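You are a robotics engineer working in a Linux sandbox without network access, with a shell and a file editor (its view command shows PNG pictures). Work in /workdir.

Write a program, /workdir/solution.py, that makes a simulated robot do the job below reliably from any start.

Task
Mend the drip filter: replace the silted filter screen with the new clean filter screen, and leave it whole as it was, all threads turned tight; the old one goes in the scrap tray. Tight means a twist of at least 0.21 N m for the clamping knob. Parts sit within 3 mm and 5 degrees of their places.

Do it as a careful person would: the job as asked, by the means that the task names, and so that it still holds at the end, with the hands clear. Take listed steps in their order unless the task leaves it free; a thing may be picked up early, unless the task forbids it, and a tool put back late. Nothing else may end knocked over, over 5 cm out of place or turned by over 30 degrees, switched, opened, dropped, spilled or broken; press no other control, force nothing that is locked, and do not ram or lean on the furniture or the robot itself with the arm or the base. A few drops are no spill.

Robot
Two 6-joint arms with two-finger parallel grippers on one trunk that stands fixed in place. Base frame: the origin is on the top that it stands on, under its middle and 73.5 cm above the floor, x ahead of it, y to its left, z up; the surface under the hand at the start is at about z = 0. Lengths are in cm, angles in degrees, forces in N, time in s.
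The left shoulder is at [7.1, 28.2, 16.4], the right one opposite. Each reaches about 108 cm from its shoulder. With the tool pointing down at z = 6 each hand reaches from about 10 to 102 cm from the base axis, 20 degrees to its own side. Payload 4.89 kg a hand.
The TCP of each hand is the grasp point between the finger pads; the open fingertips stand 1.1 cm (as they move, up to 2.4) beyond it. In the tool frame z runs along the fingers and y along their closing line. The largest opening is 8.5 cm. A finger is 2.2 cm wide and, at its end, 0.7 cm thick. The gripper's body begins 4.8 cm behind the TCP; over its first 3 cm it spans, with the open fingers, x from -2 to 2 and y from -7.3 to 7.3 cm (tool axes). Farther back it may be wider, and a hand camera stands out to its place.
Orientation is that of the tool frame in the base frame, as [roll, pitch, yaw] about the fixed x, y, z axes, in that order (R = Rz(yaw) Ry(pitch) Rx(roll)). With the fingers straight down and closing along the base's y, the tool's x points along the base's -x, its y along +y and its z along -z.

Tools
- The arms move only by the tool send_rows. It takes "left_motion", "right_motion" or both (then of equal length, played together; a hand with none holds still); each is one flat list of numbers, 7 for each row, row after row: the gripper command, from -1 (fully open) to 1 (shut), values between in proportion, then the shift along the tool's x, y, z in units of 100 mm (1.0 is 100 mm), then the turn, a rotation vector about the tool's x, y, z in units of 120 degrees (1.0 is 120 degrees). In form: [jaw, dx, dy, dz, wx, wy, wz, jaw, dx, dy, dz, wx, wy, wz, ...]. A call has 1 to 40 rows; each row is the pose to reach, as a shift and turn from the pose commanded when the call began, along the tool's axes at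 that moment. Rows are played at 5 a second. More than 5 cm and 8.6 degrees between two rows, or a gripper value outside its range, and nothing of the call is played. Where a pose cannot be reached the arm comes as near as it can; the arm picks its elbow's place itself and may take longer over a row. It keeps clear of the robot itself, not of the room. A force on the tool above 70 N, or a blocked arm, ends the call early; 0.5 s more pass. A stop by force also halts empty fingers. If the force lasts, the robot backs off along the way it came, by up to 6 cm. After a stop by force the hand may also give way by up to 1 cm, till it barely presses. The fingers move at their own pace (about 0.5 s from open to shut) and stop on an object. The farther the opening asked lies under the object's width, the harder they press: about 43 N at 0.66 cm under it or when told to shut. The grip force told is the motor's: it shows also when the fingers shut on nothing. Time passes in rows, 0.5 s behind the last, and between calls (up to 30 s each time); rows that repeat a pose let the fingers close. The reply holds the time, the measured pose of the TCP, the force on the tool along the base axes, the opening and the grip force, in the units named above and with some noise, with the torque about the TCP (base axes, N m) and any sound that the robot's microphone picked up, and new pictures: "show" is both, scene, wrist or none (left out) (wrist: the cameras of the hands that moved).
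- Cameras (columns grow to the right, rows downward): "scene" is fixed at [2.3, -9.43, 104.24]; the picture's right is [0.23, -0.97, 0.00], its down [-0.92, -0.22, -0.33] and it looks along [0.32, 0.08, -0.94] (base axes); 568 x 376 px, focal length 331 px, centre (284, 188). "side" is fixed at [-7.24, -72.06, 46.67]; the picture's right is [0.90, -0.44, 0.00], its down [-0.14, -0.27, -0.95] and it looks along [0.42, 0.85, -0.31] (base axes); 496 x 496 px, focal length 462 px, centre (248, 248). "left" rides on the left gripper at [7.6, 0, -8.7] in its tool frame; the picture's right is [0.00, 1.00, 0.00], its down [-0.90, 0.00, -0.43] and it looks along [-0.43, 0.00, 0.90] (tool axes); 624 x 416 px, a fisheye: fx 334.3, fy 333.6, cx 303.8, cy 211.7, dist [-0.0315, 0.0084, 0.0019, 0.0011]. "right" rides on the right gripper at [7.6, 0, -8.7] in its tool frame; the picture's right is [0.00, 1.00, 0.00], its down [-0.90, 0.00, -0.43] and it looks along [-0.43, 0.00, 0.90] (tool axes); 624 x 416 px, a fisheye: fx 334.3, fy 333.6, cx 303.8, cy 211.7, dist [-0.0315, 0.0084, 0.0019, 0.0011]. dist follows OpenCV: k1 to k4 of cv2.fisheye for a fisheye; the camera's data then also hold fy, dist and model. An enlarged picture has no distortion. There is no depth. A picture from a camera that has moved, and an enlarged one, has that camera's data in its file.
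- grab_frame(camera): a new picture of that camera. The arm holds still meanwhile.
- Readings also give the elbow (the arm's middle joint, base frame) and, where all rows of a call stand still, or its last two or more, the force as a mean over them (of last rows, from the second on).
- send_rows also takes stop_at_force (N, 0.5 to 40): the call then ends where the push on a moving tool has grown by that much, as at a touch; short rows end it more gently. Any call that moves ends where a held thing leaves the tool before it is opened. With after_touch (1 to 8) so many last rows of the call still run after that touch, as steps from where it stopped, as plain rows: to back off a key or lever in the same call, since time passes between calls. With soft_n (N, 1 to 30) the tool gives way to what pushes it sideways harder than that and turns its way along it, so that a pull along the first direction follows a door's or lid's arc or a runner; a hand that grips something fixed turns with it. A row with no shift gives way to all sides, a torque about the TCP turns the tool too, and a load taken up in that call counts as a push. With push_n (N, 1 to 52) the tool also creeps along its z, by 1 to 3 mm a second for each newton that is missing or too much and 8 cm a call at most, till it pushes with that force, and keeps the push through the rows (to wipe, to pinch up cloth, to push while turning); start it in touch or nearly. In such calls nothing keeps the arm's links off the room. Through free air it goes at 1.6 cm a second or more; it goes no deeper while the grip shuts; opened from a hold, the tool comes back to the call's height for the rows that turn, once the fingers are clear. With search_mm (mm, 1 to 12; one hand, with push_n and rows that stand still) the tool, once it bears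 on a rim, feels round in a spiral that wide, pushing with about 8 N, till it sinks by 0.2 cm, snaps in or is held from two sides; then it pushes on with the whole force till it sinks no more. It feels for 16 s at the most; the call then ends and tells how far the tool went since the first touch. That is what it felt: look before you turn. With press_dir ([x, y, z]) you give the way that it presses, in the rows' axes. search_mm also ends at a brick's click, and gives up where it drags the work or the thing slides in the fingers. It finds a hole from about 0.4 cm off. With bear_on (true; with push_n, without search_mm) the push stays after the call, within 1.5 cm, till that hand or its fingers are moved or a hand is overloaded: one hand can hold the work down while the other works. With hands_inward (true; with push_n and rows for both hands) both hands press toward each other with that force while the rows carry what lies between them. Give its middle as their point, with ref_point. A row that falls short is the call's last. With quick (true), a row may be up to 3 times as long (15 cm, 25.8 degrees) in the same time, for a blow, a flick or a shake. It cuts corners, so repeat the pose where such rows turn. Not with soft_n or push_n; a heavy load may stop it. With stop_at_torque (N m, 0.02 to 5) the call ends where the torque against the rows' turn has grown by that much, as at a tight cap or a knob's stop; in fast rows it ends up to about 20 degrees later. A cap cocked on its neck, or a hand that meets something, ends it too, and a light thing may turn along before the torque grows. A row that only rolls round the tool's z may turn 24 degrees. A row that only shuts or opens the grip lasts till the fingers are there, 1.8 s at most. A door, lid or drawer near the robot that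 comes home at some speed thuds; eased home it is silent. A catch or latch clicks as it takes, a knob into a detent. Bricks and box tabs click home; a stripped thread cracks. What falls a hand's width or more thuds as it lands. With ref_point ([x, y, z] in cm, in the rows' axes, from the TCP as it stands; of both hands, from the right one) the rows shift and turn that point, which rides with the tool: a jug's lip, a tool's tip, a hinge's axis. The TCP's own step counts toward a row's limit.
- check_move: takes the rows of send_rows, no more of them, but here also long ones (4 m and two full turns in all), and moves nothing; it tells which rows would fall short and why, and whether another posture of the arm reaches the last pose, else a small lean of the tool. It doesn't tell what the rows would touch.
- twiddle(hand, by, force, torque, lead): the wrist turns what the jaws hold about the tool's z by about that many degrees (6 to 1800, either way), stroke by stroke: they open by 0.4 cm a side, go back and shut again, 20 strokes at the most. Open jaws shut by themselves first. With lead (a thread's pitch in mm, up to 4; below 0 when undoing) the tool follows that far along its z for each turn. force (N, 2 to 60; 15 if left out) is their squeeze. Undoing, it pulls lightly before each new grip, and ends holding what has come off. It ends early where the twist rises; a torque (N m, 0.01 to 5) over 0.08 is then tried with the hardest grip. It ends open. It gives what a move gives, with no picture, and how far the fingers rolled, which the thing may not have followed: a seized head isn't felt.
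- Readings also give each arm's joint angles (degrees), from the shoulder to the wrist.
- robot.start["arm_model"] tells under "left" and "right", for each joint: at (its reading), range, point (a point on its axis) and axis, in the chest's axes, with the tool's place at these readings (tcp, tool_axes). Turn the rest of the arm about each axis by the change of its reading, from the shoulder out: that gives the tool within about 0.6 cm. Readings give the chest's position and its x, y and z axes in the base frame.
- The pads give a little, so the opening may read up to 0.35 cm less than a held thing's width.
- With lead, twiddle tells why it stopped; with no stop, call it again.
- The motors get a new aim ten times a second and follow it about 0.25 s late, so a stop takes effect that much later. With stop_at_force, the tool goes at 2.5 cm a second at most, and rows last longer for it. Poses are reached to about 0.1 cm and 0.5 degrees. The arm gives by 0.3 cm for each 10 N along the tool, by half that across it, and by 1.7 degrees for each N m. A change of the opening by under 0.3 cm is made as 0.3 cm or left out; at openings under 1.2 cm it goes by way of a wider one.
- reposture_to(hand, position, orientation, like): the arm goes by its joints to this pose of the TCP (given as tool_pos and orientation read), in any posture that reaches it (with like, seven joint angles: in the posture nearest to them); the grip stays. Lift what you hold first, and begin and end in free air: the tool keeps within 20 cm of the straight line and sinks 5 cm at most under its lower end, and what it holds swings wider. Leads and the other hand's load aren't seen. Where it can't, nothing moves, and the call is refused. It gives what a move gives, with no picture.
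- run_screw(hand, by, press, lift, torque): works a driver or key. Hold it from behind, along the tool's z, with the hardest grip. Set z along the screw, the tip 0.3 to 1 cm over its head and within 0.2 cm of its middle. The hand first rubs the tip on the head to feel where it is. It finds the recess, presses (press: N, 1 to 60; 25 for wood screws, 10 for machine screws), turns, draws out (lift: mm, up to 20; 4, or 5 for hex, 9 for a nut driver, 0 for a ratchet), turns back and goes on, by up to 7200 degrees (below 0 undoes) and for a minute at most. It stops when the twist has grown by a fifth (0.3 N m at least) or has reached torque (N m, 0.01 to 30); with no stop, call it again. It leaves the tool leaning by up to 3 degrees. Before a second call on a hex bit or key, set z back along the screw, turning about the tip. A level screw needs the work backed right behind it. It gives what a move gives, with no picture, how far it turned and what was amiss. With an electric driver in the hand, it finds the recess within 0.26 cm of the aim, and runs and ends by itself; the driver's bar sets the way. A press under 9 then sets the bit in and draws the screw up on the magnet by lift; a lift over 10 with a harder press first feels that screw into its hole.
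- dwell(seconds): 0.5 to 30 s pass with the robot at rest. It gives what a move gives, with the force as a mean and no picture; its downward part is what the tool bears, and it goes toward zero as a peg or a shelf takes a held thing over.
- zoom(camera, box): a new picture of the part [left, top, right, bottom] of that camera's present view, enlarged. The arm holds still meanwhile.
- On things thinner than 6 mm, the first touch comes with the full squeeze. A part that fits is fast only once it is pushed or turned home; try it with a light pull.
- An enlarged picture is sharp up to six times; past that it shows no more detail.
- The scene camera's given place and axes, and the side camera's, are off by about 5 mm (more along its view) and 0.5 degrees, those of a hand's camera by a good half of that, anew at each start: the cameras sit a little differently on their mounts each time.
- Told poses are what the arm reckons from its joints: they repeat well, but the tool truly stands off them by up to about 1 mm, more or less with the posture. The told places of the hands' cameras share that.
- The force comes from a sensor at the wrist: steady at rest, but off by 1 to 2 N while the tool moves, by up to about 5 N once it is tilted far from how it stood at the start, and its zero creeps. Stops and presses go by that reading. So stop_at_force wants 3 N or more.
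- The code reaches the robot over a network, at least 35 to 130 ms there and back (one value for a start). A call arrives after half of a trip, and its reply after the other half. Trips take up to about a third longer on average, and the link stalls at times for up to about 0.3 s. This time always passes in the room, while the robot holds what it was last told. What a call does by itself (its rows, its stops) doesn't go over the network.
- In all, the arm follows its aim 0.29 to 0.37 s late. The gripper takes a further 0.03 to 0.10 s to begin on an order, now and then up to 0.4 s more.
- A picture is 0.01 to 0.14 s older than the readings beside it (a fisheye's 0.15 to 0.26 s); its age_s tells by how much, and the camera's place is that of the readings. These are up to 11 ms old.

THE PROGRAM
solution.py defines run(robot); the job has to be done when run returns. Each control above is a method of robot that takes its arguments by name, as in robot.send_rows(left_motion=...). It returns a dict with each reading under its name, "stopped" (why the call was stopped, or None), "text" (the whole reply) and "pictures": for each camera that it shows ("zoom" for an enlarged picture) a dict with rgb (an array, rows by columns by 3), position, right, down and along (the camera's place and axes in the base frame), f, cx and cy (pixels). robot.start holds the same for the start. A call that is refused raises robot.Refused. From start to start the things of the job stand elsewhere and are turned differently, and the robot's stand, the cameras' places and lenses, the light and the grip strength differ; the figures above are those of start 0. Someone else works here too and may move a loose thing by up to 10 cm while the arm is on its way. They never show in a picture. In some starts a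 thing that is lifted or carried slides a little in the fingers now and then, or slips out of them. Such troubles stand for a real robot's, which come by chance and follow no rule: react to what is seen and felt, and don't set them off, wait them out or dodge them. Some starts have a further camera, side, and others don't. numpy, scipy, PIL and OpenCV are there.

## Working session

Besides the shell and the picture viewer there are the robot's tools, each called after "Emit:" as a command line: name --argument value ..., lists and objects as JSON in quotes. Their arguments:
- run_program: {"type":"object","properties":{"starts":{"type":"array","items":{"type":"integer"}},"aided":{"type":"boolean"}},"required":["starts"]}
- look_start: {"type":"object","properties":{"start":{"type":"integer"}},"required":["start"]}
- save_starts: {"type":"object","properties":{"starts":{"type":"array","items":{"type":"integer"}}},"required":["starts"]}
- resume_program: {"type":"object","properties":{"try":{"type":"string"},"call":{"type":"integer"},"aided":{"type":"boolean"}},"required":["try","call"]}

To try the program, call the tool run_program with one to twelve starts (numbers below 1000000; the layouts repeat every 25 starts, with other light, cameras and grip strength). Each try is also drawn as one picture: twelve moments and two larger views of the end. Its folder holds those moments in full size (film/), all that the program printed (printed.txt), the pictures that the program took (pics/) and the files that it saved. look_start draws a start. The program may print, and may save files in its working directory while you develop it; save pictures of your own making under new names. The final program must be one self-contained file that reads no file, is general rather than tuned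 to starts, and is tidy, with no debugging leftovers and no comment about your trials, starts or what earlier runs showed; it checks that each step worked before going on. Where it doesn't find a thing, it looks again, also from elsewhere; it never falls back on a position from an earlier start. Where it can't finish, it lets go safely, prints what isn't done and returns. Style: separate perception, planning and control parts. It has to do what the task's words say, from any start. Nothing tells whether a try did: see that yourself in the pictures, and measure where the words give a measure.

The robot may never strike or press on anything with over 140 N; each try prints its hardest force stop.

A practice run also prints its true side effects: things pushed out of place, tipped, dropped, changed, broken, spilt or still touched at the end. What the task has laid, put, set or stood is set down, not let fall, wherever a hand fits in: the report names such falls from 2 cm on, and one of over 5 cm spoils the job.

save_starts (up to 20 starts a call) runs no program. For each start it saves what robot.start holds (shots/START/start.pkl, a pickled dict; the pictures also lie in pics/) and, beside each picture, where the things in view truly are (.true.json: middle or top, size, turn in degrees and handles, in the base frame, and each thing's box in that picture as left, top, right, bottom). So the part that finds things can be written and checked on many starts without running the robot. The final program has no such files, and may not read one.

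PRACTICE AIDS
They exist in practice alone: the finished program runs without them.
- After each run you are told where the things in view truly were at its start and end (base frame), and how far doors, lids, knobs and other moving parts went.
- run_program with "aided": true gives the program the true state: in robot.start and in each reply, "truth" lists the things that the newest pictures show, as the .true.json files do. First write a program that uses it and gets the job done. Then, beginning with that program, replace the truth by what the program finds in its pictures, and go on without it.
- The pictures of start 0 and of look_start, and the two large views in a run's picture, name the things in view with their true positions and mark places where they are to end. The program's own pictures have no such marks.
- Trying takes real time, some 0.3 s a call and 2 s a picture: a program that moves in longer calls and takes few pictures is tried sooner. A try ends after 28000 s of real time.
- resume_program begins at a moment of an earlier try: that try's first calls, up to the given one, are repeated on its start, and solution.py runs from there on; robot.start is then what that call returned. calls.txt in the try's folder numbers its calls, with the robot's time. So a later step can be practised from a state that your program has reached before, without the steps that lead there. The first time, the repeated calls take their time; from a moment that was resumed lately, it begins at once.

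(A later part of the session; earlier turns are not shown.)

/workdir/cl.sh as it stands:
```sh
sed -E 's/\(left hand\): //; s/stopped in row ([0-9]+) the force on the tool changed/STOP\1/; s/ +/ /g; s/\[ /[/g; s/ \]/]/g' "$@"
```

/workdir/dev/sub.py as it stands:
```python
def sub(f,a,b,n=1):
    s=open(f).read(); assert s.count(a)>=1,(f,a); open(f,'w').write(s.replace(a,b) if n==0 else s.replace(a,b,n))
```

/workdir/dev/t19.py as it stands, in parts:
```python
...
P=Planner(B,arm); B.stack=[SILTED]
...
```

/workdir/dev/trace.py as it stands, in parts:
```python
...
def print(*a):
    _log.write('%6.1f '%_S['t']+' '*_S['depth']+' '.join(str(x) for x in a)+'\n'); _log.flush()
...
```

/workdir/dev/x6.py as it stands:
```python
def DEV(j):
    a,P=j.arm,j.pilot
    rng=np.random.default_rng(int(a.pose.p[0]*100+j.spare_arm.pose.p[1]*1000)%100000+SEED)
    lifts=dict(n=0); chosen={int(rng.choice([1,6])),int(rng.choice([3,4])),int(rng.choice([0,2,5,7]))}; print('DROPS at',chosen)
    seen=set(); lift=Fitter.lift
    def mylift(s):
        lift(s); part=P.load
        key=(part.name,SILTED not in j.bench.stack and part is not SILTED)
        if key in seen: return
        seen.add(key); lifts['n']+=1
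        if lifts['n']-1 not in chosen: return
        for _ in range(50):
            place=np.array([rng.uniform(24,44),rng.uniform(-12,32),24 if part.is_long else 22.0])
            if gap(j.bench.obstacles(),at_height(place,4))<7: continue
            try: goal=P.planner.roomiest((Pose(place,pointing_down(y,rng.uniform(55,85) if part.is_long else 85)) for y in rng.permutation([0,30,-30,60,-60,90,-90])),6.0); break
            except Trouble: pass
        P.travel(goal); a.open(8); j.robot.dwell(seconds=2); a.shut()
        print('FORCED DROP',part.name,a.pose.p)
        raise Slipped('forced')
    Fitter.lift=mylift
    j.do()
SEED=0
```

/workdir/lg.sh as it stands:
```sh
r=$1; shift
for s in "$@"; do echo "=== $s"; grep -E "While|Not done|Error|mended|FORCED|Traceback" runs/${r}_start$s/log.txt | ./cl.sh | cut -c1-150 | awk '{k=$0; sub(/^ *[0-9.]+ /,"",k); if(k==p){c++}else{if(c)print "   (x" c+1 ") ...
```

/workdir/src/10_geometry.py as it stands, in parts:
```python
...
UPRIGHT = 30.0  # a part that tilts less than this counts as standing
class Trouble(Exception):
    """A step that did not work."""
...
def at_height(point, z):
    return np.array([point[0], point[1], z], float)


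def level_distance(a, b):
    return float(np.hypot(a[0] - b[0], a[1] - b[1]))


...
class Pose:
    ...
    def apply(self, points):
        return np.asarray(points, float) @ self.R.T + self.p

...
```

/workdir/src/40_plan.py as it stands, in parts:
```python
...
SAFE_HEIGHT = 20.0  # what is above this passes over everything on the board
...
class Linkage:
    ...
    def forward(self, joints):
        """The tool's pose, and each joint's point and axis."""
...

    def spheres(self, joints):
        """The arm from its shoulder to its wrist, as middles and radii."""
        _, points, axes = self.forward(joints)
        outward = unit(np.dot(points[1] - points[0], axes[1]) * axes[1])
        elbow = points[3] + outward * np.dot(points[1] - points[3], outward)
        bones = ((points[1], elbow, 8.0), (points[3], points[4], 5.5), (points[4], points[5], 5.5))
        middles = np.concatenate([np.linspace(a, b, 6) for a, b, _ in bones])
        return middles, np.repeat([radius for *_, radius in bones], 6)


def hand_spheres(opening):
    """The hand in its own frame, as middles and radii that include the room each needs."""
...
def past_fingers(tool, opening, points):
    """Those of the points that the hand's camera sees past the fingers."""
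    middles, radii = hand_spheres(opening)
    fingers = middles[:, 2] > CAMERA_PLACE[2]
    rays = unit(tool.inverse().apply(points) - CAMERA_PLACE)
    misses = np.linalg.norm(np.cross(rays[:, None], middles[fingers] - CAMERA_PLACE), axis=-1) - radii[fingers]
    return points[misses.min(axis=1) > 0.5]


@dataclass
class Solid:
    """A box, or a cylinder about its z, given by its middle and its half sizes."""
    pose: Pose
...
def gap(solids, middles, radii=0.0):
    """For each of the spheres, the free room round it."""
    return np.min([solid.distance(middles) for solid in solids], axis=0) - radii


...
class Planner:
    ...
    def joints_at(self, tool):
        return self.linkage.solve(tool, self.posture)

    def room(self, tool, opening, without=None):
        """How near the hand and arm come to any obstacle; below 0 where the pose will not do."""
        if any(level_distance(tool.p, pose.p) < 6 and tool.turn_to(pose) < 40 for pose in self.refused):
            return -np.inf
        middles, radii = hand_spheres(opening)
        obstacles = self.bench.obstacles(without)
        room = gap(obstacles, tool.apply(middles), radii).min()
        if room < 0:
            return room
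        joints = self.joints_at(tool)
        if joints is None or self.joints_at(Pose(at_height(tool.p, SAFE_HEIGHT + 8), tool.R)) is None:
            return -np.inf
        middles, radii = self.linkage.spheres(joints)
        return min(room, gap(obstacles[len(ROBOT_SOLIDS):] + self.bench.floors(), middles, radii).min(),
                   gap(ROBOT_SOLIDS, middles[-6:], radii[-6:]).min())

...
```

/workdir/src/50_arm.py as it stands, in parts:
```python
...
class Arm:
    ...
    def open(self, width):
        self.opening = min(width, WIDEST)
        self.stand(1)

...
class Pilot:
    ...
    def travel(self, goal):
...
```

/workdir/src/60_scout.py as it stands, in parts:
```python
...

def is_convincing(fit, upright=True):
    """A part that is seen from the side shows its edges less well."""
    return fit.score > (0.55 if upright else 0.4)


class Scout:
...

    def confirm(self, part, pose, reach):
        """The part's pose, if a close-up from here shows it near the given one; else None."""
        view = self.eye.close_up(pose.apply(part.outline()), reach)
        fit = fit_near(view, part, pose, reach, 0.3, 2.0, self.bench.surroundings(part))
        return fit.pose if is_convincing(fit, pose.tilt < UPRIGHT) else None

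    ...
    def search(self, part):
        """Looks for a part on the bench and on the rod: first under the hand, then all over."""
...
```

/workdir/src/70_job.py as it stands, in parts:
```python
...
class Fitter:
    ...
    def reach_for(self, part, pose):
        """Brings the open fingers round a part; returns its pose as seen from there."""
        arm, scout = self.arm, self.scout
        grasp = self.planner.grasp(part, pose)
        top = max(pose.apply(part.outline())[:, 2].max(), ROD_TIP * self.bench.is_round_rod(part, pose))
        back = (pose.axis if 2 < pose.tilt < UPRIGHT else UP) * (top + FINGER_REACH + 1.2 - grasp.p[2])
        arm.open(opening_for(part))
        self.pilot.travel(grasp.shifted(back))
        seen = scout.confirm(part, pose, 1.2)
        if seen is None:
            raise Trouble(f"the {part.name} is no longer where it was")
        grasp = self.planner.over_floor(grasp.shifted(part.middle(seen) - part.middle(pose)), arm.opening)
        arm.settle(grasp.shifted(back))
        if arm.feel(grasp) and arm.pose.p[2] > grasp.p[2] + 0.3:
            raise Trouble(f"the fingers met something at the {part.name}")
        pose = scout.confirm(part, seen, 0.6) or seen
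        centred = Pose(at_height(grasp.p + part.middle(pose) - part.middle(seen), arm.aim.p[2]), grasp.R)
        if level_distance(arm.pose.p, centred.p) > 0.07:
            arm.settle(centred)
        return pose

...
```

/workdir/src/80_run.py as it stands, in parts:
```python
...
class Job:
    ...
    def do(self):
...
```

```bash
cd /workdir; python3 - <<'E'
import glob,re,collections,numpy as np
S=collections.defaultdict(list)
for f in glob.glob('runs/0[12][0-9]_start*/log.txt'):
    if int(f[5:8])<15: continue
    L=open(f).read().split('\n')
    for i,l in enumerate(L[:-1]):
        m=re.search(r'fit_near #(\d+) ([a-z ]+?) (\d\.\d+).*err \[(.*)\] true tilt (\d+)',l)
        if m and ('shut_on' in L[i+1] or 'did not shut' in L[i+1]):
            S[m[2],int(m[5])>30].append((float(m[3]),round(float(np.linalg.norm([float(x) for x in m[4].split()])),2),f[5:-8],m[1]))
for k,v in S.items(): print(k,len(v),sorted(v)[:3])
E
grep -h -B7 "slipped out\|no longer in the fingers" runs/01[57]_start*/log.txt runs/02[12]_start12/log.txt | ./cl.sh | cut -c1-130 | grep -v fit_near | tail -70
```

```text
('clamping knob', False) 101 [(0.11, 2.84, '022_start4', '147'), (0.83, 0.04, '015_start2', '60'), (0.85, 0.06, '021_start16', '138')]
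('housing', False) 92 [(0.65, 0.13, '015_start2', '18'), (0.68, 0.14, '017_start6', '95'), (0.69, 0.09, '017_start22', '77')]
('pressure cone', False) 82 [(0.84, 0.1, '021_start15', '26'), (0.85, 0.11, '021_start16', '114'), (0.85, 0.12, '015_start2', '45')]
('silted screen', False) 40 [(0.69, 0.06, '015_start2', '30'), (0.72, 0.07, '018_start16', '50'), (0.73, 0.09, '021_start16', '50')]
('clean screen', False) 42 [(0.79, 0.06, '017_start6', '52'), (0.84, 0.04, '017_start8', '61'), (0.87, 0.04, '021_start16', '59')]
('housing', True) 23 [(0.61, 0.09, '022_start4', '26'), (0.74, 0.05, '018_start18', '51'), (0.74, 0.05, '022_start13', '26')]
('pressure cone', True) 16 [(0.86, 0.05, '018_start21', '50'), (0.87, 0.1, '018_start17', '105'), (0.87, 0.24, '022_start4', '67')]
('silted screen', True) 13 [(0.45, 0.4, '021_start9', '68'), (0.53, 0.08, '021_start9', '61'), (0.54, 0.29, '022_start12', '62')]
('clamping knob', True) 14 [(0.75, 0.06, '022_start13', '121'), (0.76, 0.05, '017_start8', '117'), (0.79, 0.16, '022_start15', '130')]
('clean screen', True) 17 [(0.45, 0.19, '018_start15', '49'), (0.54, 0.11, '018_start18', '88'), (0.58, 0.11, '018_start18', '96')]
 301.5 fit_held #40 housing 0.28 moved [1.69 -0.02 1.66] swing 6.7 tilt 6.4 err [-1.67 0.77 1.18] true tilt 12
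 308.4 fit_held #41 housing 0.20 moved [0.22 -0.12 -1.37] swing 17.4 tilt 17.6 err [-0.1 0.66 4.27] true tilt 13
 318.5 stop: row 2 the force [23.97, 20.27, 12.41] [0.4, 0.5, 1.6] [-0.09, -0.08, -0.01] 5.39
 318.5 fit_held #42 housing 0.20 moved [0.16 -0.19 -1.2] swing 18.3 tilt 18.0 err [-0.09 0.68 4.1] true tilt 13
 318.5 While trying to take off the housing: something is in the way of the housing.
 318.5 recover
 322.7 stop: row 2 the held t [31.58, 20.27, 28.12] [-0.7, -0.1, 0.2] [0.01, -0.08, 0.01] 0.0
 322.7 While trying to take off the housing: the part slipped out of the fingers.
--
 339.7 shut_on w 3.35 F [0.5 0.7 -0.5]
 343.6 fit_held #48 pressure cone 0.93 moved [0.02 -0.02 -0.01] swing 0.1 tilt 0.1 err [0.02 -0.04 0.03] true tilt 0
 347.5 is_bare_board [43.95 -7.96 0.9] True
 347.5 set_down
 347.5 fit_held #50 pressure cone 0.90 moved [0.01 0. -0.] swing 0.2 tilt 0.4 err [0.01 0.04 -0.04] true tilt 0
 351.1 stop: row 7 the held t [43.98, -7.96, 6.64] [0.3, 0.1, 0.0] [-0.03, 0.03, 0.02] 0.0
 351.1 While trying to take off the pressure cone: the part slipped out of the fingers.
--
 203.8 pick_up housing
 209.4 sightings #21 housing [41. 19. 3.7] [56.8 9. 2.8] true [41.2, 19.1, 3.7]
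 221.2 fit_anyhow #24 housing 0.74 ev 228 col 1.00 [41.14 19.09 3.7] tilt 90.2 hd -60 err [-0.06 -0.01 -0.] true tilt 90
 236.2 shut_on w 5.53 F [0.3 -0.2 -1.2]
 238.3 stop: row 8 the held t [42.66, 16.54, 22.55] [0.1, 0.4, -1.9] [0.13, 0.05, -0.03] 0.0
 238.3 While trying to take off the housing: the part slipped out of the fingers.
--
 303.9 shut_on w 3.35 F [0.4 -0.1 -0.8]
 307.8 fit_held #40 pressure cone 0.92 moved [-0. -0.03 -0.02] swing 0.4 tilt 0.4 err [-0.01 0.04 -0.06] true tilt 0
 312.5 is_bare_board [43.95 -7.96 0.9] True
 312.5 set_down
 312.5 fit_held #42 pressure cone 0.87 moved [-0.06 -0. 0.02] swing 0.1 tilt 0.4 err [0.04 0.05 -0.02] true tilt 0
 315.6 stop: row 3 the held t [43.94, -7.97, 15.45] [-0.3, -0.2, -0.9] [0.01, -0.05, 0.01] 0.0
 315.6 While trying to take off the pressure cone: the part slipped out of the fingers.
```

```bash
cd /workdir; python3 - <<'E'
exec(open('dev/sub.py').read())
f='src/40_plan.py'
sub(f,'''    def spheres(self, joints):
''','''    def is_folded(self, joints):
        """Whether the wrist is so near the arm's foot that a leaning hand may bring it against the shoulder."""
        _, points, _ = self.forward(joints)
        return level_distance(points[4], points[0]) < 16

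    def spheres(self, joints):
''')
sub(f,'''        """How near the hand and arm come to any obstacle; below 0 where the pose will not do."""''',
'''        """How near the arm and the hand, as it shuts, come to any obstacle; below 0 where the pose will not do."""''')
sub(f,'''        middles, radii = hand_spheres(opening)
        obstacles = self.bench.obstacles(without)
        room = gap(obstacles, tool.apply(middles), radii).min()
        if room < 0:
            return room
        joints = self.joints_at(tool)
        if joints is None or self.joints_at(Pose(at_height(tool.p, SAFE_HEIGHT + 8), tool.R)) is None:
            return -np.inf
        middles, radii = self.linkage.spheres(joints)
''','''        obstacles = self.bench.obstacles(without)
        room = min(gap(obstacles, tool.apply(middles), radii).min()
                   for middles, radii in map(hand_spheres, (opening, opening - 1.8)))
        if room < 0:
            return room
        postures = self.joints_at(tool), self.joints_at(Pose(at_height(tool.p, SAFE_HEIGHT + 8), tool.R))
        if any(joints is None or tool.tilt < 160 and self.linkage.is_folded(joints) for joints in postures):
            return -np.inf
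        middles, radii = self.linkage.spheres(postures[0])
''')
f='src/60_scout.py'
sub(f,'''def is_convincing(fit, upright=True):
    """A part that is seen from the side shows its edges less well."""
    return fit.score > (0.55 if upright else 0.4)
''','''def is_convincing(fit, in_full_view=True):
    """A part that is seen from the side, or past the fingers, shows its edges less well."""
    return fit.score > (0.55 if in_full_view else 0.4)
''')
sub(f,'''    def confirm(self, part, pose, reach):''','''    def confirm(self, part, pose, reach, between_fingers=False):''')
sub(f,"is_convincing(fit, pose.tilt < UPRIGHT) else None","is_convincing(fit, pose.tilt < UPRIGHT and not between_fingers) else None")
f='src/70_job.py'
sub(f,'''        pose = scout.confirm(part, seen, 0.6) or seen
''','''        pose = scout.confirm(part, seen, 0.6, between_fingers=True)
        if pose is None:
            raise Trouble(f"the {part.name} is not between the fingers")
''')
sub('dev/x6.py',"        for _ in range(50):\n","        goal=None\n        for _ in range(200):\n")
sub('dev/x6.py',"        P.travel(goal);","        if goal is None: return\n        P.travel(goal);")
E
python3 dev/t19.py | cut -c1-150; ./build.sh src/*.py dev/trace.py
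```

```text
clampi lean 45 pinch [-0.   1.4] -> 45 tilt 0 drop 0.74 at [27. 25.] 0s
clampi lean 45 pinch [0.  1.4] -> 45 tilt 0 drop 0.74 at [27. 25.] 0s
clampi lean 45 pinch [-0.45  1.85] -> 45 tilt 90 drop -0.00 at [27. 25.] | lean 45 pinch [-0.   1.4] -> 45 tilt 0 drop 0.74 at [27. 25.] 0s
clampi lean 45 pinch [-0.45  1.85] -> 45 tilt 90 drop -0.00 at [27. 25.] | lean 45 pinch [-0.   1.4] -> 45 tilt 0 drop 0.74 at [27. 25.] 0s
pressu lean 45 pinch [-0.   1.4] -> 45 tilt 0 drop 0.99 at [27. 25.] 0s
pressu lean 45 pinch [-0.   1.4] -> 45 tilt 0 drop 0.99 at [27. 25.] 0s
pressu lean 45 pinch [-0.28  1.68] -> 45 tilt 90 drop 0.00 at [27. 25.] | lean 45 pinch [-0.   1.4] -> 45 tilt 0 drop 0.99 at [27. 25.] 0s
pressu lean 45 pinch [-0.28  1.68] -> 45 tilt 90 drop 0.00 at [27. 25.] | lean 45 pinch [-0.   1.4] -> 45 tilt 0 drop 0.99 at [27. 25.] 0s
clean  lean 45 pinch [-0.08  0.88] -> 45 tilt 0 drop 0.00 at [27. 25.] 0s
clean  lean 45 pinch [-0.08  0.88] -> 45 tilt 0 drop 0.00 at [27. 25.] 0s
clean  lean 45 pinch [-2.83  3.63] -> 45 tilt 90 drop 0.11 at [27. 25.] | lean 45 pinch [-0.08  0.88] -> 45 tilt 0 drop 0.00 at [27. 25.] 0s
clean  lean 45 pinch [-2.83  3.63] -> 45 tilt 90 drop 0.11 at [27. 25.] | lean 45 pinch [-0.08  0.88] -> 45 tilt 0 drop 0.00 at [27. 25.] 0s
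housin lean 45 pinch [0.  0.8] -> 45 tilt 0 drop 0.00 at [27. 25.] 0s
housin lean 45 pinch [-0.   0.8] -> 45 tilt 0 drop 0.00 at [27. 25.] 0s
housin lean 45 pinch [-3.46  4.26] -> 45 tilt 90 drop 0.00 at [27. 25.] | lean 45 pinch [0.  0.8] -> 45 tilt 0 drop 0.00 at [27. 25.] 0s
housin lean 45 pinch [-3.46  4.26] -> 45 tilt 90 drop 0.00 at [27. 25.] | lean 45 pinch [0.  0.8] -> 45 tilt 0 drop 0.00 at [27. 25.] 0s
1875 /workdir/solution.py
```

Emit:
run_program --starts '[112,113,114,115,116,117,118,119,120,121,123,124]' --aided true

```text
start 112: the program ran to its end; ended at 582 s after 364 calls; force stops 0; side effects: none; picture: runs/024_start112/film.png
truly, at the start (base frame, cm): filter head middle [33.0, 11.6, 9.4], turned -76.0 degrees; clean filter screen middle [19.0, -7.0, 4.9], turned -29.0 degrees; filter housing middle [33.0, 11.6, 11.6], turned -76.0 degrees; clamping knob middle [33.0, 11.6, 17.5], turned -76.0 degrees; filter scrap top [37.4, -25.5, 1.3], turned -95.0 degrees; drip filter leaflet middle [64.3, -6.8, 13.3], turned -90.0 degrees; basil seed tin lid middle [66.0, 59.2, 1.8], turned 95.0 degrees; basil seed tin middle [66.0, 59.2, 1.0], turned 95.0 degrees; scrap tray middle [37.4, -25.5, 2.2], turned -95.0 degrees
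truly, at the end (base frame, cm): filter head middle [33.0, 11.6, 9.4], turned -76.0 degrees; clean filter screen middle [33.1, 11.5, 10.4], turned -45.0 degrees; filter housing middle [33.1, 11.6, 11.5], turned -68.0 degrees; clamping knob middle [33.0, 11.6, 17.5], turned -81.0 degrees; silted filter screen middle [37.4, -25.6, 5.3], turned -76.0 degrees; filter scrap top [37.4, -25.5, 1.3], turned -95.0 degrees

start 113: the program ran to its end; ended at 618 s after 364 calls; force stops 0; side effects: none; picture: runs/024_start113/film.png
truly, at the start (base frame, cm): filter head middle [38.4, 8.5, 9.4], turned -149.0 degrees; clean filter screen middle [21.1, -6.6, 4.9], turned 153.0 degrees; filter housing middle [38.4, 8.5, 11.6], turned -149.0 degrees; clamping knob middle [38.4, 8.5, 17.5], turned -149.0 degrees; filter scrap top [41.9, -27.4, 1.3], turned -91.0 degrees; drip filter leaflet middle [64.6, -9.3, 13.3], turned -89.0 degrees; scrap tray middle [41.9, -27.4, 2.2], turned -91.0 degrees
truly, at the end (base frame, cm): filter head middle [38.4, 8.5, 9.4], turned -149.0 degrees; clean filter screen middle [38.4, 8.5, 10.4], turned 153.0 degrees; filter housing middle [38.4, 8.5, 11.5], turned -149.0 degrees; clamping knob middle [38.4, 8.5, 17.5], turned 148.0 degrees; silted filter screen middle [41.6, -27.1, 5.3], turned -148.0 degrees; filter scrap top [41.9, -27.4, 1.3], turned -91.0 degrees

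start 114: the program ran to its end; ended at 605 s after 361 calls; force stops 0; side effects: none; picture: runs/024_start114/film.png
truly, at the start (base frame, cm): filter head middle [32.7, 17.8, 9.4], turned -128.0 degrees; clean filter screen middle [29.6, -10.5, 4.9], turned -13.0 degrees; filter housing middle [32.7, 17.8, 11.6], turned -128.0 degrees; clamping knob middle [32.7, 17.8, 17.5], turned -128.0 degrees; filter scrap top [18.9, -5.7, 1.3], turned -9.0 degrees; drip filter leaflet middle [61.5, 3.0, 13.3], turned -91.0 degrees; basil seed tin lid middle [66.0, 59.2, 1.8], turned 95.0 degrees; basil seed tin middle [66.0, 59.2, 1.0], turned 95.0 degrees; filter parts board middle [31.6, 14.4, 0.5], turned -90.0 degrees
truly, at the end (base frame, cm): filter head middle [32.6, 17.9, 9.4], turned -128.0 degrees; clean filter screen middle [32.7, 17.8, 10.4], turned -6.0 degrees; filter housing middle [32.7, 17.9, 11.5], turned -128.0 degrees; clamping knob middle [32.6, 17.9, 17.5], turned -159.0 degrees; silted filter screen middle [18.8, -5.9, 5.3], turned -128.0 degrees; filter scrap top [18.9, -5.7, 1.3], turned -9.0 degrees; filter parts board middle [31.6, 14.4, 0.5], turned -90.0 degrees; drip filter leaflet middle [61.5, 3.0, 13.3], turned -91.0 degrees

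start 115: the program ran to its end; ended at 580 s after 362 calls; force stops 0; side effects: none; picture: runs/024_start115/film.png
truly, at the start (base frame, cm): filter head middle [30.9, 22.2, 9.4], turned -97.0 degrees; clean filter screen middle [25.2, -8.7, 4.9], turned -47.0 degrees; filter housing middle [30.9, 22.2, 11.6], turned -97.0 degrees; clamping knob middle [30.9, 22.2, 17.5], turned -97.0 degrees; filter scrap top [37.5, -6.2, 1.3], turned 97.0 degrees; drip filter leaflet middle [63.7, -4.9, 13.3], turned -89.0 degrees; basil seed tin lid middle [66.0, 59.2, 1.8], turned 95.0 degrees; basil seed tin middle [66.0, 59.2, 1.0], turned 95.0 degrees; scrap tray middle [37.5, -6.2, 2.2], turned 97.0 degrees
truly, at the end (base frame, cm): filter head middle [30.9, 22.2, 9.4], turned -97.0 degrees; clean filter screen middle [30.9, 22.3, 10.4], turned -45.0 degrees; filter housing middle [31.0, 22.3, 11.5], turned -90.0 degrees; clamping knob middle [30.9, 22.2, 17.5], turned -110.0 degrees; silted filter screen middle [37.5, -6.3, 5.3], turned -97.0 degrees; filter scrap top [37.5, -6.2, 1.3], turned 97.0 degrees; filter parts board middle [34.0, 14.1, 0.5], turned -89.0 degrees

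start 116: the program ran to its end; ended at 613 s after 371 calls; force stops 0; side effects: none; picture: runs/024_start116/film.png
truly, at the start (base frame, cm): filter head middle [38.1, 7.8, 9.4], turned -103.0 degrees; clean filter screen middle [22.3, -0.9, 4.9], turned 12.0 degrees; filter housing middle [38.1, 7.8, 11.6], turned -103.0 degrees; clamping knob middle [38.1, 7.8, 17.5], turned -103.0 degrees; filter scrap top [33.1, -19.6, 1.3], turned 34.0 degrees; drip filter leaflet middle [64.3, -6.8, 13.3], turned -90.0 degrees; scrap tray middle [33.1, -19.6, 2.2], turned 34.0 degrees; filter parts board middle [36.2, 8.1, 0.5], turned -91.0 degrees
truly, at the end (base frame, cm): filter head middle [38.1, 7.8, 9.4], turned -103.0 degrees; clean filter screen middle [38.1, 7.9, 10.4], turned 11.0 degrees; filter housing middle [38.1, 7.8, 11.5], turned -107.0 degrees; clamping knob middle [38.1, 7.8, 17.5], turned -172.0 degrees; silted filter screen middle [32.9, -19.6, 5.3], turned -97.0 degrees; filter scrap top [33.1, -19.6, 1.3], turned 34.0 degrees; filter parts board middle [36.2, 8.0, 0.5], turned -91.0 degrees

start 117: the program ran to its end; ended at 600 s after 369 calls; force stops 0; side effects: none; picture: runs/024_start117/film.png
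truly, at the start (base frame, cm): filter head middle [24.8, 21.8, 9.4], turned -108.0 degrees; clean filter screen middle [15.2, -2.2, 4.9], turned 124.0 degrees; filter housing middle [24.8, 21.8, 11.6], turned -108.0 degrees; clamping knob middle [24.8, 21.8, 17.5], turned -108.0 degrees; filter scrap top [36.8, -18.5, 1.3], turned -91.0 degrees; filter parts board middle [30.3, 12.6, 0.5], turned -91.0 degrees; drip filter leaflet middle [59.3, -11.8, 13.3], turned -90.0 degrees; scrap tray middle [36.8, -18.5, 2.2], turned -91.0 degrees; basil seed tin lid middle [61.0, 54.2, 1.8], turned 95.0 degrees
truly, at the end (base frame, cm): filter head middle [24.8, 21.9, 9.4], turned -107.0 degrees; clean filter screen middle [24.8, 21.8, 10.4], turned 125.0 degrees; filter housing middle [24.8, 21.8, 11.5], turned -107.0 degrees; clamping knob middle [24.8, 21.9, 17.5], turned -121.0 degrees; silted filter screen middle [36.6, -18.6, 5.3], turned -107.0 degrees; filter scrap top [36.8, -18.5, 1.3], turned -91.0 degrees; filter parts board middle [30.3, 12.6, 0.5], turned -91.0 degrees

start 118: the program ran to its end; ended at 620 s after 365 calls; force stops 0; side effects: none; picture: runs/024_start118/film.png
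truly, at the start (base frame, cm): filter head middle [36.8, 5.6, 9.4], turned -99.0 degrees; clean filter screen middle [24.1, -18.3, 4.9], turned 93.0 degrees; filter housing middle [36.8, 5.6, 11.6], turned -99.0 degrees; clamping knob middle [36.8, 5.6, 17.5], turned -99.0 degrees; filter scrap top [40.8, -24.5, 1.3], turned -92.0 degrees; drip filter leaflet middle [64.3, -6.8, 13.3], turned -90.0 degrees; scrap tray middle [40.8, -24.5, 2.2], turned -92.0 degrees; filter parts board middle [34.9, 6.8, 0.5], turned -92.0 degrees
truly, at the end (base frame, cm): filter head middle [36.7, 5.6, 9.4], turned -99.0 degrees; clean filter screen middle [36.7, 5.5, 10.4], turned 92.0 degrees; filter housing middle [36.7, 5.6, 11.5], turned -99.0 degrees; clamping knob middle [36.7, 5.6, 17.5], turned -120.0 degrees; silted filter screen middle [40.4, -24.2, 5.3], turned -98.0 degrees; filter scrap top [40.8, -24.5, 1.3], turned -92.0 degrees; filter parts board middle [34.9, 6.7, 0.5], turned -92.0 degrees

start 119: the program ran to its end; ended at 598 s after 373 calls; force stops 0; side effects: none; picture: runs/024_start119/film.png
truly, at the start (base frame, cm): filter head middle [35.5, 12.0, 9.4], turned -149.0 degrees; clean filter screen middle [19.0, -12.9, 4.9], turned 65.0 degrees; filter housing middle [35.5, 12.0, 11.6], turned -149.0 degrees; clamping knob middle [35.5, 12.0, 17.5], turned -149.0 degrees; filter scrap top [39.1, -18.2, 1.3], turned -91.0 degrees; drip filter leaflet middle [63.9, -7.2, 13.3], turned -89.0 degrees; scrap tray middle [39.1, -18.2, 2.2], turned -91.0 degrees
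truly, at the end (base frame, cm): filter head middle [35.5, 12.0, 9.4], turned -148.0 degrees; clean filter screen middle [35.6, 12.0, 10.4], turned 65.0 degrees; filter housing middle [35.5, 12.0, 11.5], turned -148.0 degrees; clamping knob middle [35.5, 12.0, 17.5], turned -167.0 degrees; silted filter screen middle [39.1, -18.2, 5.3], turned -148.0 degrees; filter scrap top [39.1, -18.2, 1.3], turned -91.0 degrees; filter parts board middle [32.9, 13.0, 0.5], turned -91.0 degrees

start 120: the program ran to its end; ended at 687 s after 426 calls; force stops 0; side effects: none; picture: runs/024_start120/film.png
truly, at the start (base frame, cm): filter head middle [34.3, 19.5, 9.4], turned -101.0 degrees; clean filter screen middle [33.0, 0.5, 4.9], turned 178.0 degrees; filter housing middle [34.3, 19.5, 11.6], turned -101.0 degrees; clamping knob middle [34.3, 19.5, 17.5], turned -101.0 degrees; filter scrap top [41.5, -12.5, 1.3], turned -88.0 degrees; drip filter leaflet middle [63.8, -9.0, 13.3], turned -92.0 degrees; basil seed tin lid middle [66.0, 59.2, 1.8], turned 96.0 degrees; basil seed tin middle [66.0, 59.2, 1.0], turned 96.0 degrees; scrap tray middle [41.5, -12.5, 2.2], turned -88.0 degrees
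truly, at the end (base frame, cm): filter head middle [34.3, 19.5, 9.4], turned -101.0 degrees; clean filter screen middle [34.3, 19.5, 10.4], turned 179.0 degrees; filter housing middle [34.3, 19.5, 11.5], turned -101.0 degrees; clamping knob middle [34.3, 19.5, 17.5], turned -166.0 degrees; silted filter screen middle [41.5, -12.6, 5.3], turned -100.0 degrees; filter scrap top [41.5, -12.5, 1.3], turned -88.0 degrees; filter parts board middle [33.1, 18.2, 0.5], turned -88.0 degrees

start 121: the program ran to its end; ended at 618 s after 374 calls; force stops 0; side effects: none; picture: runs/024_start121/film.png
truly, at the start (base frame, cm): filter head middle [34.6, 20.0, 9.4], turned -53.0 degrees; clean filter screen middle [19.1, 3.5, 4.9], turned 115.0 degrees; filter housing middle [34.6, 20.0, 11.6], turned -53.0 degrees; clamping knob middle [34.6, 20.0, 17.5], turned -53.0 degrees; filter scrap top [40.1, -19.5, 1.3], turned -92.0 degrees; drip filter leaflet middle [64.3, -6.8, 13.3], turned -90.0 degrees; scrap tray middle [40.1, -19.5, 2.2], turned -92.0 degrees; filter parts board middle [34.1, 11.7, 0.5], turned -92.0 degrees; basil seed tin lid middle [66.0, 59.2, 1.8], turned 95.0 degrees; basil seed tin middle [66.0, 59.2, 1.0], turned 95.0 degrees
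truly, at the end (base frame, cm): filter head middle [34.6, 20.0, 9.4], turned -52.0 degrees; clean filter screen middle [34.7, 20.1, 10.4], turned 116.0 degrees; filter housing middle [34.7, 20.0, 11.5], turned -52.0 degrees; clamping knob middle [34.6, 20.0, 17.5], turned -66.0 degrees; silted filter screen middle [39.9, -19.7, 5.3], turned -52.0 degrees; filter scrap top [40.1, -19.6, 1.3], turned -92.0 degrees; filter parts board middle [34.1, 11.7, 0.5], turned -92.0 degrees

start 123: the program ran to its end; ended at 684 s after 427 calls; force stops 0; side effects: none; picture: runs/024_start123/film.png
truly, at the start (base frame, cm): filter head middle [36.9, 21.0, 9.4], turned -43.0 degrees; clean filter screen middle [28.1, 3.4, 4.9], turned -58.0 degrees; filter housing middle [36.9, 21.0, 11.6], turned -43.0 degrees; clamping knob middle [36.9, 21.0, 17.5], turned -43.0 degrees; filter scrap top [41.9, -16.1, 1.3], turned -89.0 degrees; drip filter leaflet middle [64.3, -6.8, 13.3], turned -90.0 degrees; filter parts board middle [34.3, 14.8, 0.5], turned -89.0 degrees; scrap tray middle [41.9, -16.1, 2.2], turned -89.0 degrees; basil seed tin lid middle [66.0, 59.2, 1.8], turned 95.0 degrees; basil seed tin middle [66.0, 59.2, 1.0], turned 95.0 degrees
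truly, at the end (base frame, cm): filter head middle [36.9, 21.0, 9.4], turned -43.0 degrees; clean filter screen middle [36.9, 21.0, 10.4], turned -58.0 degrees; filter housing middle [36.9, 21.0, 11.5], turned -43.0 degrees; clamping knob middle [36.9, 21.0, 17.5], turned -107.0 degrees; silted filter screen middle [41.9, -16.2, 5.3], turned -44.0 degrees; filter scrap top [41.9, -16.1, 1.3], turned -89.0 degrees; filter parts board middle [34.3, 14.7, 0.5], turned -89.0 degrees

start 124: the program ran to its end; ended at 604 s after 373 calls; force stops 0; side effects: none; picture: runs/024_start124/film.png
truly, at the start (base frame, cm): filter head middle [30.9, 7.0, 9.4], turned -94.0 degrees; clean filter screen middle [20.0, -5.6, 4.9], turned 64.0 degrees; filter housing middle [30.9, 7.0, 11.6], turned -94.0 degrees; clamping knob middle [30.9, 7.0, 17.5], turned -94.0 degrees; filter scrap top [42.6, -20.2, 1.3], turned -89.0 degrees; drip filter leaflet middle [64.3, -6.8, 13.3], turned -90.0 degrees; scrap tray middle [42.6, -20.2, 2.2], turned -89.0 degrees; filter parts board middle [35.2, 10.7, 0.5], turned -89.0 degrees
truly, at the end (base frame, cm): filter head middle [30.9, 7.0, 9.4], turned -94.0 degrees; clean filter screen middle [30.9, 7.0, 10.4], turned 64.0 degrees; filter housing middle [31.0, 7.0, 11.5], turned -93.0 degrees; clamping knob middle [30.9, 7.0, 17.5], turned -115.0 degrees; silted filter screen middle [42.5, -20.3, 5.3], turned -91.0 degrees; filter scrap top [42.6, -20.2, 1.3], turned -89.0 degrees; filter parts board middle [35.2, 10.7, 0.5], turned -89.0 degrees
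```

```bash
cd /workdir; ./lg.sh 024 112 113 114 115 116 117 118 119 120 121 123 124; cat > dev/st.py <<'E'
import glob,re,collections,sys,numpy as np
S=collections.defaultdict(list); H=collections.defaultdict(list); LT=collections.defaultdict(list)
for run in sys.argv[1:]:
  for f in glob.glob(f'runs/{run}_start*/log.txt'):
    for l in open(f):
        m=re.search(r'(fit_near|fit_held) #(\d+) ([a-z ]+?) (\d\.\d+).*err \[(.*)\] true tilt (\d+)',l)
        if m:
            e=np.array([float(x) for x in m[5].split()])
            if m[3]=='rod': e[2]=0
            if np.linalg.norm(e)<0.6 and int(m[2])>9: S[m[1],m[3]].append((float(m[4]),round(float(np.hypot(*e[:2])),2),f[5:-8]+'#'+m[2]))
        m=re.search(r'fit_held #(\d+) ([a-z ]+?) (\d\.\d+) moved \[(.*?)\] swing ([\d.]+)',l)
        if m:
            d=np.linalg.norm([float(x) for x in m[4].split()])
            if d>0.3 or float(m[5])>3: print('slide',f[5:-8],l.strip()[:110])
        if 'lower_to False' in l or 'rod 0.' in l and float(l.split('rod ')[1][:4])<0.72: print(f[5:-8],l.strip()[:130])
        m=re.search(r'solve_mount.*err ([\d.]+)',l)
        if m: LT['cal'].append(float(m[1]))
for k,v in sorted(S.items()): print(k,len(v),'low',sorted(v)[:2],'worst',max(v,key=lambda x:x[1]))
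print('cal',max(LT['cal']))
E
python3 dev/st.py 024 | ./cl.sh
```

```text
=== 112
 582.4 The filter is mended.
=== 113
 618.0 The filter is mended.
=== 114
 605.2 The filter is mended.
=== 115
 580.0 The filter is mended.
=== 116
 613.3 The filter is mended.
=== 117
 599.7 The filter is mended.
=== 118
 620.4 The filter is mended.
=== 119
 598.5 The filter is mended.
=== 120
 344.8 While trying to fit the pressure cone: the pressure cone is no longer where it was.
 445.6 While trying to fit the housing: the housing did not sit well in the fingers.
 686.5 The filter is mended.
=== 121
 617.8 The filter is mended.
=== 123
 232.5 While trying to take off the pressure cone: the part slipped out of the fingers.
   (x2)
 684.0 The filter is mended.
=== 124
 604.1 The filter is mended.
slide 024_start112 374.5 fit_held #61 housing 0.85 moved [-0.04 -0. 0.41] swing 0.1 tilt 0.2 err [0. -0.02 -0.09] true til
slide 024_start120 422.9 fit_held #65 housing 0.84 moved [0.01 -0.06 1.92] swing 0.9 tilt 0.9 err [0.07 -0.03 -0.03] true til
024_start120 506.6 fit_near #84 rod 0.49 [34.24 19.46 12.15] tilt 0.0 err [-0.06 -0.04 2.75] true tilt 0
slide 024_start123 163.1 fit_held #15 clamping knob 0.81 moved [0.02 0.01 -0.43] swing 0.5 tilt 0.3 err [-0.09 0.01 -0.01] tr
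slide 024_start115 188.1 fit_held #23 housing 0.79 moved [-0.12 0.01 0.37] swing 0.5 tilt 0.5 err [0.05 -0.03 -0.05] true til
slide 024_start115 386.8 fit_held #63 housing 0.57 moved [0.06 0.01 0.43] swing 0.6 tilt 0.7 err [-0.02 -0.03 -0.08] true tilt 0
('fit_held', 'clamping knob') 72 low [(0.76, 0.04, '024_start115#71'), (0.77, 0.02, '024_start123#85')] worst (0.8, 0.13, '024_start121#68')
('fit_held', 'clean screen') 36 low [(0.77, 0.08, '024_start118#45'), (0.77, 0.12, '024_start121#43')] worst (0.83, 0.13, '024_start121#46')
('fit_held', 'housing') 77 low [(0.57, 0.04, '024_start115#63'), (0.76, 0.04, '024_start114#23')] worst (0.78, 0.14, '024_start121#23')
('fit_held', 'pressure cone') 74 low [(0.85, 0.02, '024_start124#29'), (0.86, 0.09, '024_start124#30')] worst (0.91, 0.14, '024_start117#29')
('fit_held', 'silted screen') 36 low [(0.67, 0.03, '024_start114#37'), (0.7, 0.03, '024_start119#37')] worst (0.7, 0.17, '024_start121#37')
('fit_near', 'clamping knob') 132 low [(0.84, 0.03, '024_start114#72'), (0.85, 0.02, '024_start116#11')] worst (0.89, 0.14, '024_start121#67')
('fit_near', 'clean screen') 48 low [(0.82, 0.09, '024_start120#40'), (0.86, 0.09, '024_start118#47')] worst (0.9, 0.15, '024_start121#47')
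('fit_near', 'housing') 87 low [(0.68, 0.08, '024_start117#19'), (0.69, 0.01, '024_start116#17')] worst (0.79, 0.18, '024_start121#17')
('fit_near', 'pressure cone') 88 low [(0.78, 0.04, '024_start114#55'), (0.81, 0.15, '024_start121#25')] worst (0.97, 0.18, '024_start121#48')
('fit_near', 'rod') 50 low [(0.49, 0.07, '024_start120#84'), (0.74, 0.02, '024_start116#60')] worst (0.94, 0.13, '024_start121#69')
('fit_near', 'silted screen') 60 low [(0.77, 0.06, '024_start119#33'), (0.79, 0.03, '024_start114#33')] worst (0.83, 0.22, '024_start121#76')
cal 0.016
```

```bash
cd /workdir && ls && cat build.sh && awk 'length>125' src/*.py | head; wc -l src/*.py
```

```text
__pycache__
build.sh
cl.sh
dev
lg.sh
mont.py
pics
runs
sec.sh
shots
solution.py
src
src_bak1
start0
tab.py
v
#!/bin/bash
# usage: build.sh files... -> solution.py
cat "$@" > /workdir/solution.py; python3 -m py_compile /workdir/solution.py && wc -l /workdir/solution.py
  213 src/10_geometry.py
  247 src/20_vision.py
  235 src/30_things.py
  364 src/40_plan.py
  192 src/50_arm.py
  184 src/60_scout.py
  294 src/70_job.py
   86 src/80_run.py
 1815 total
```

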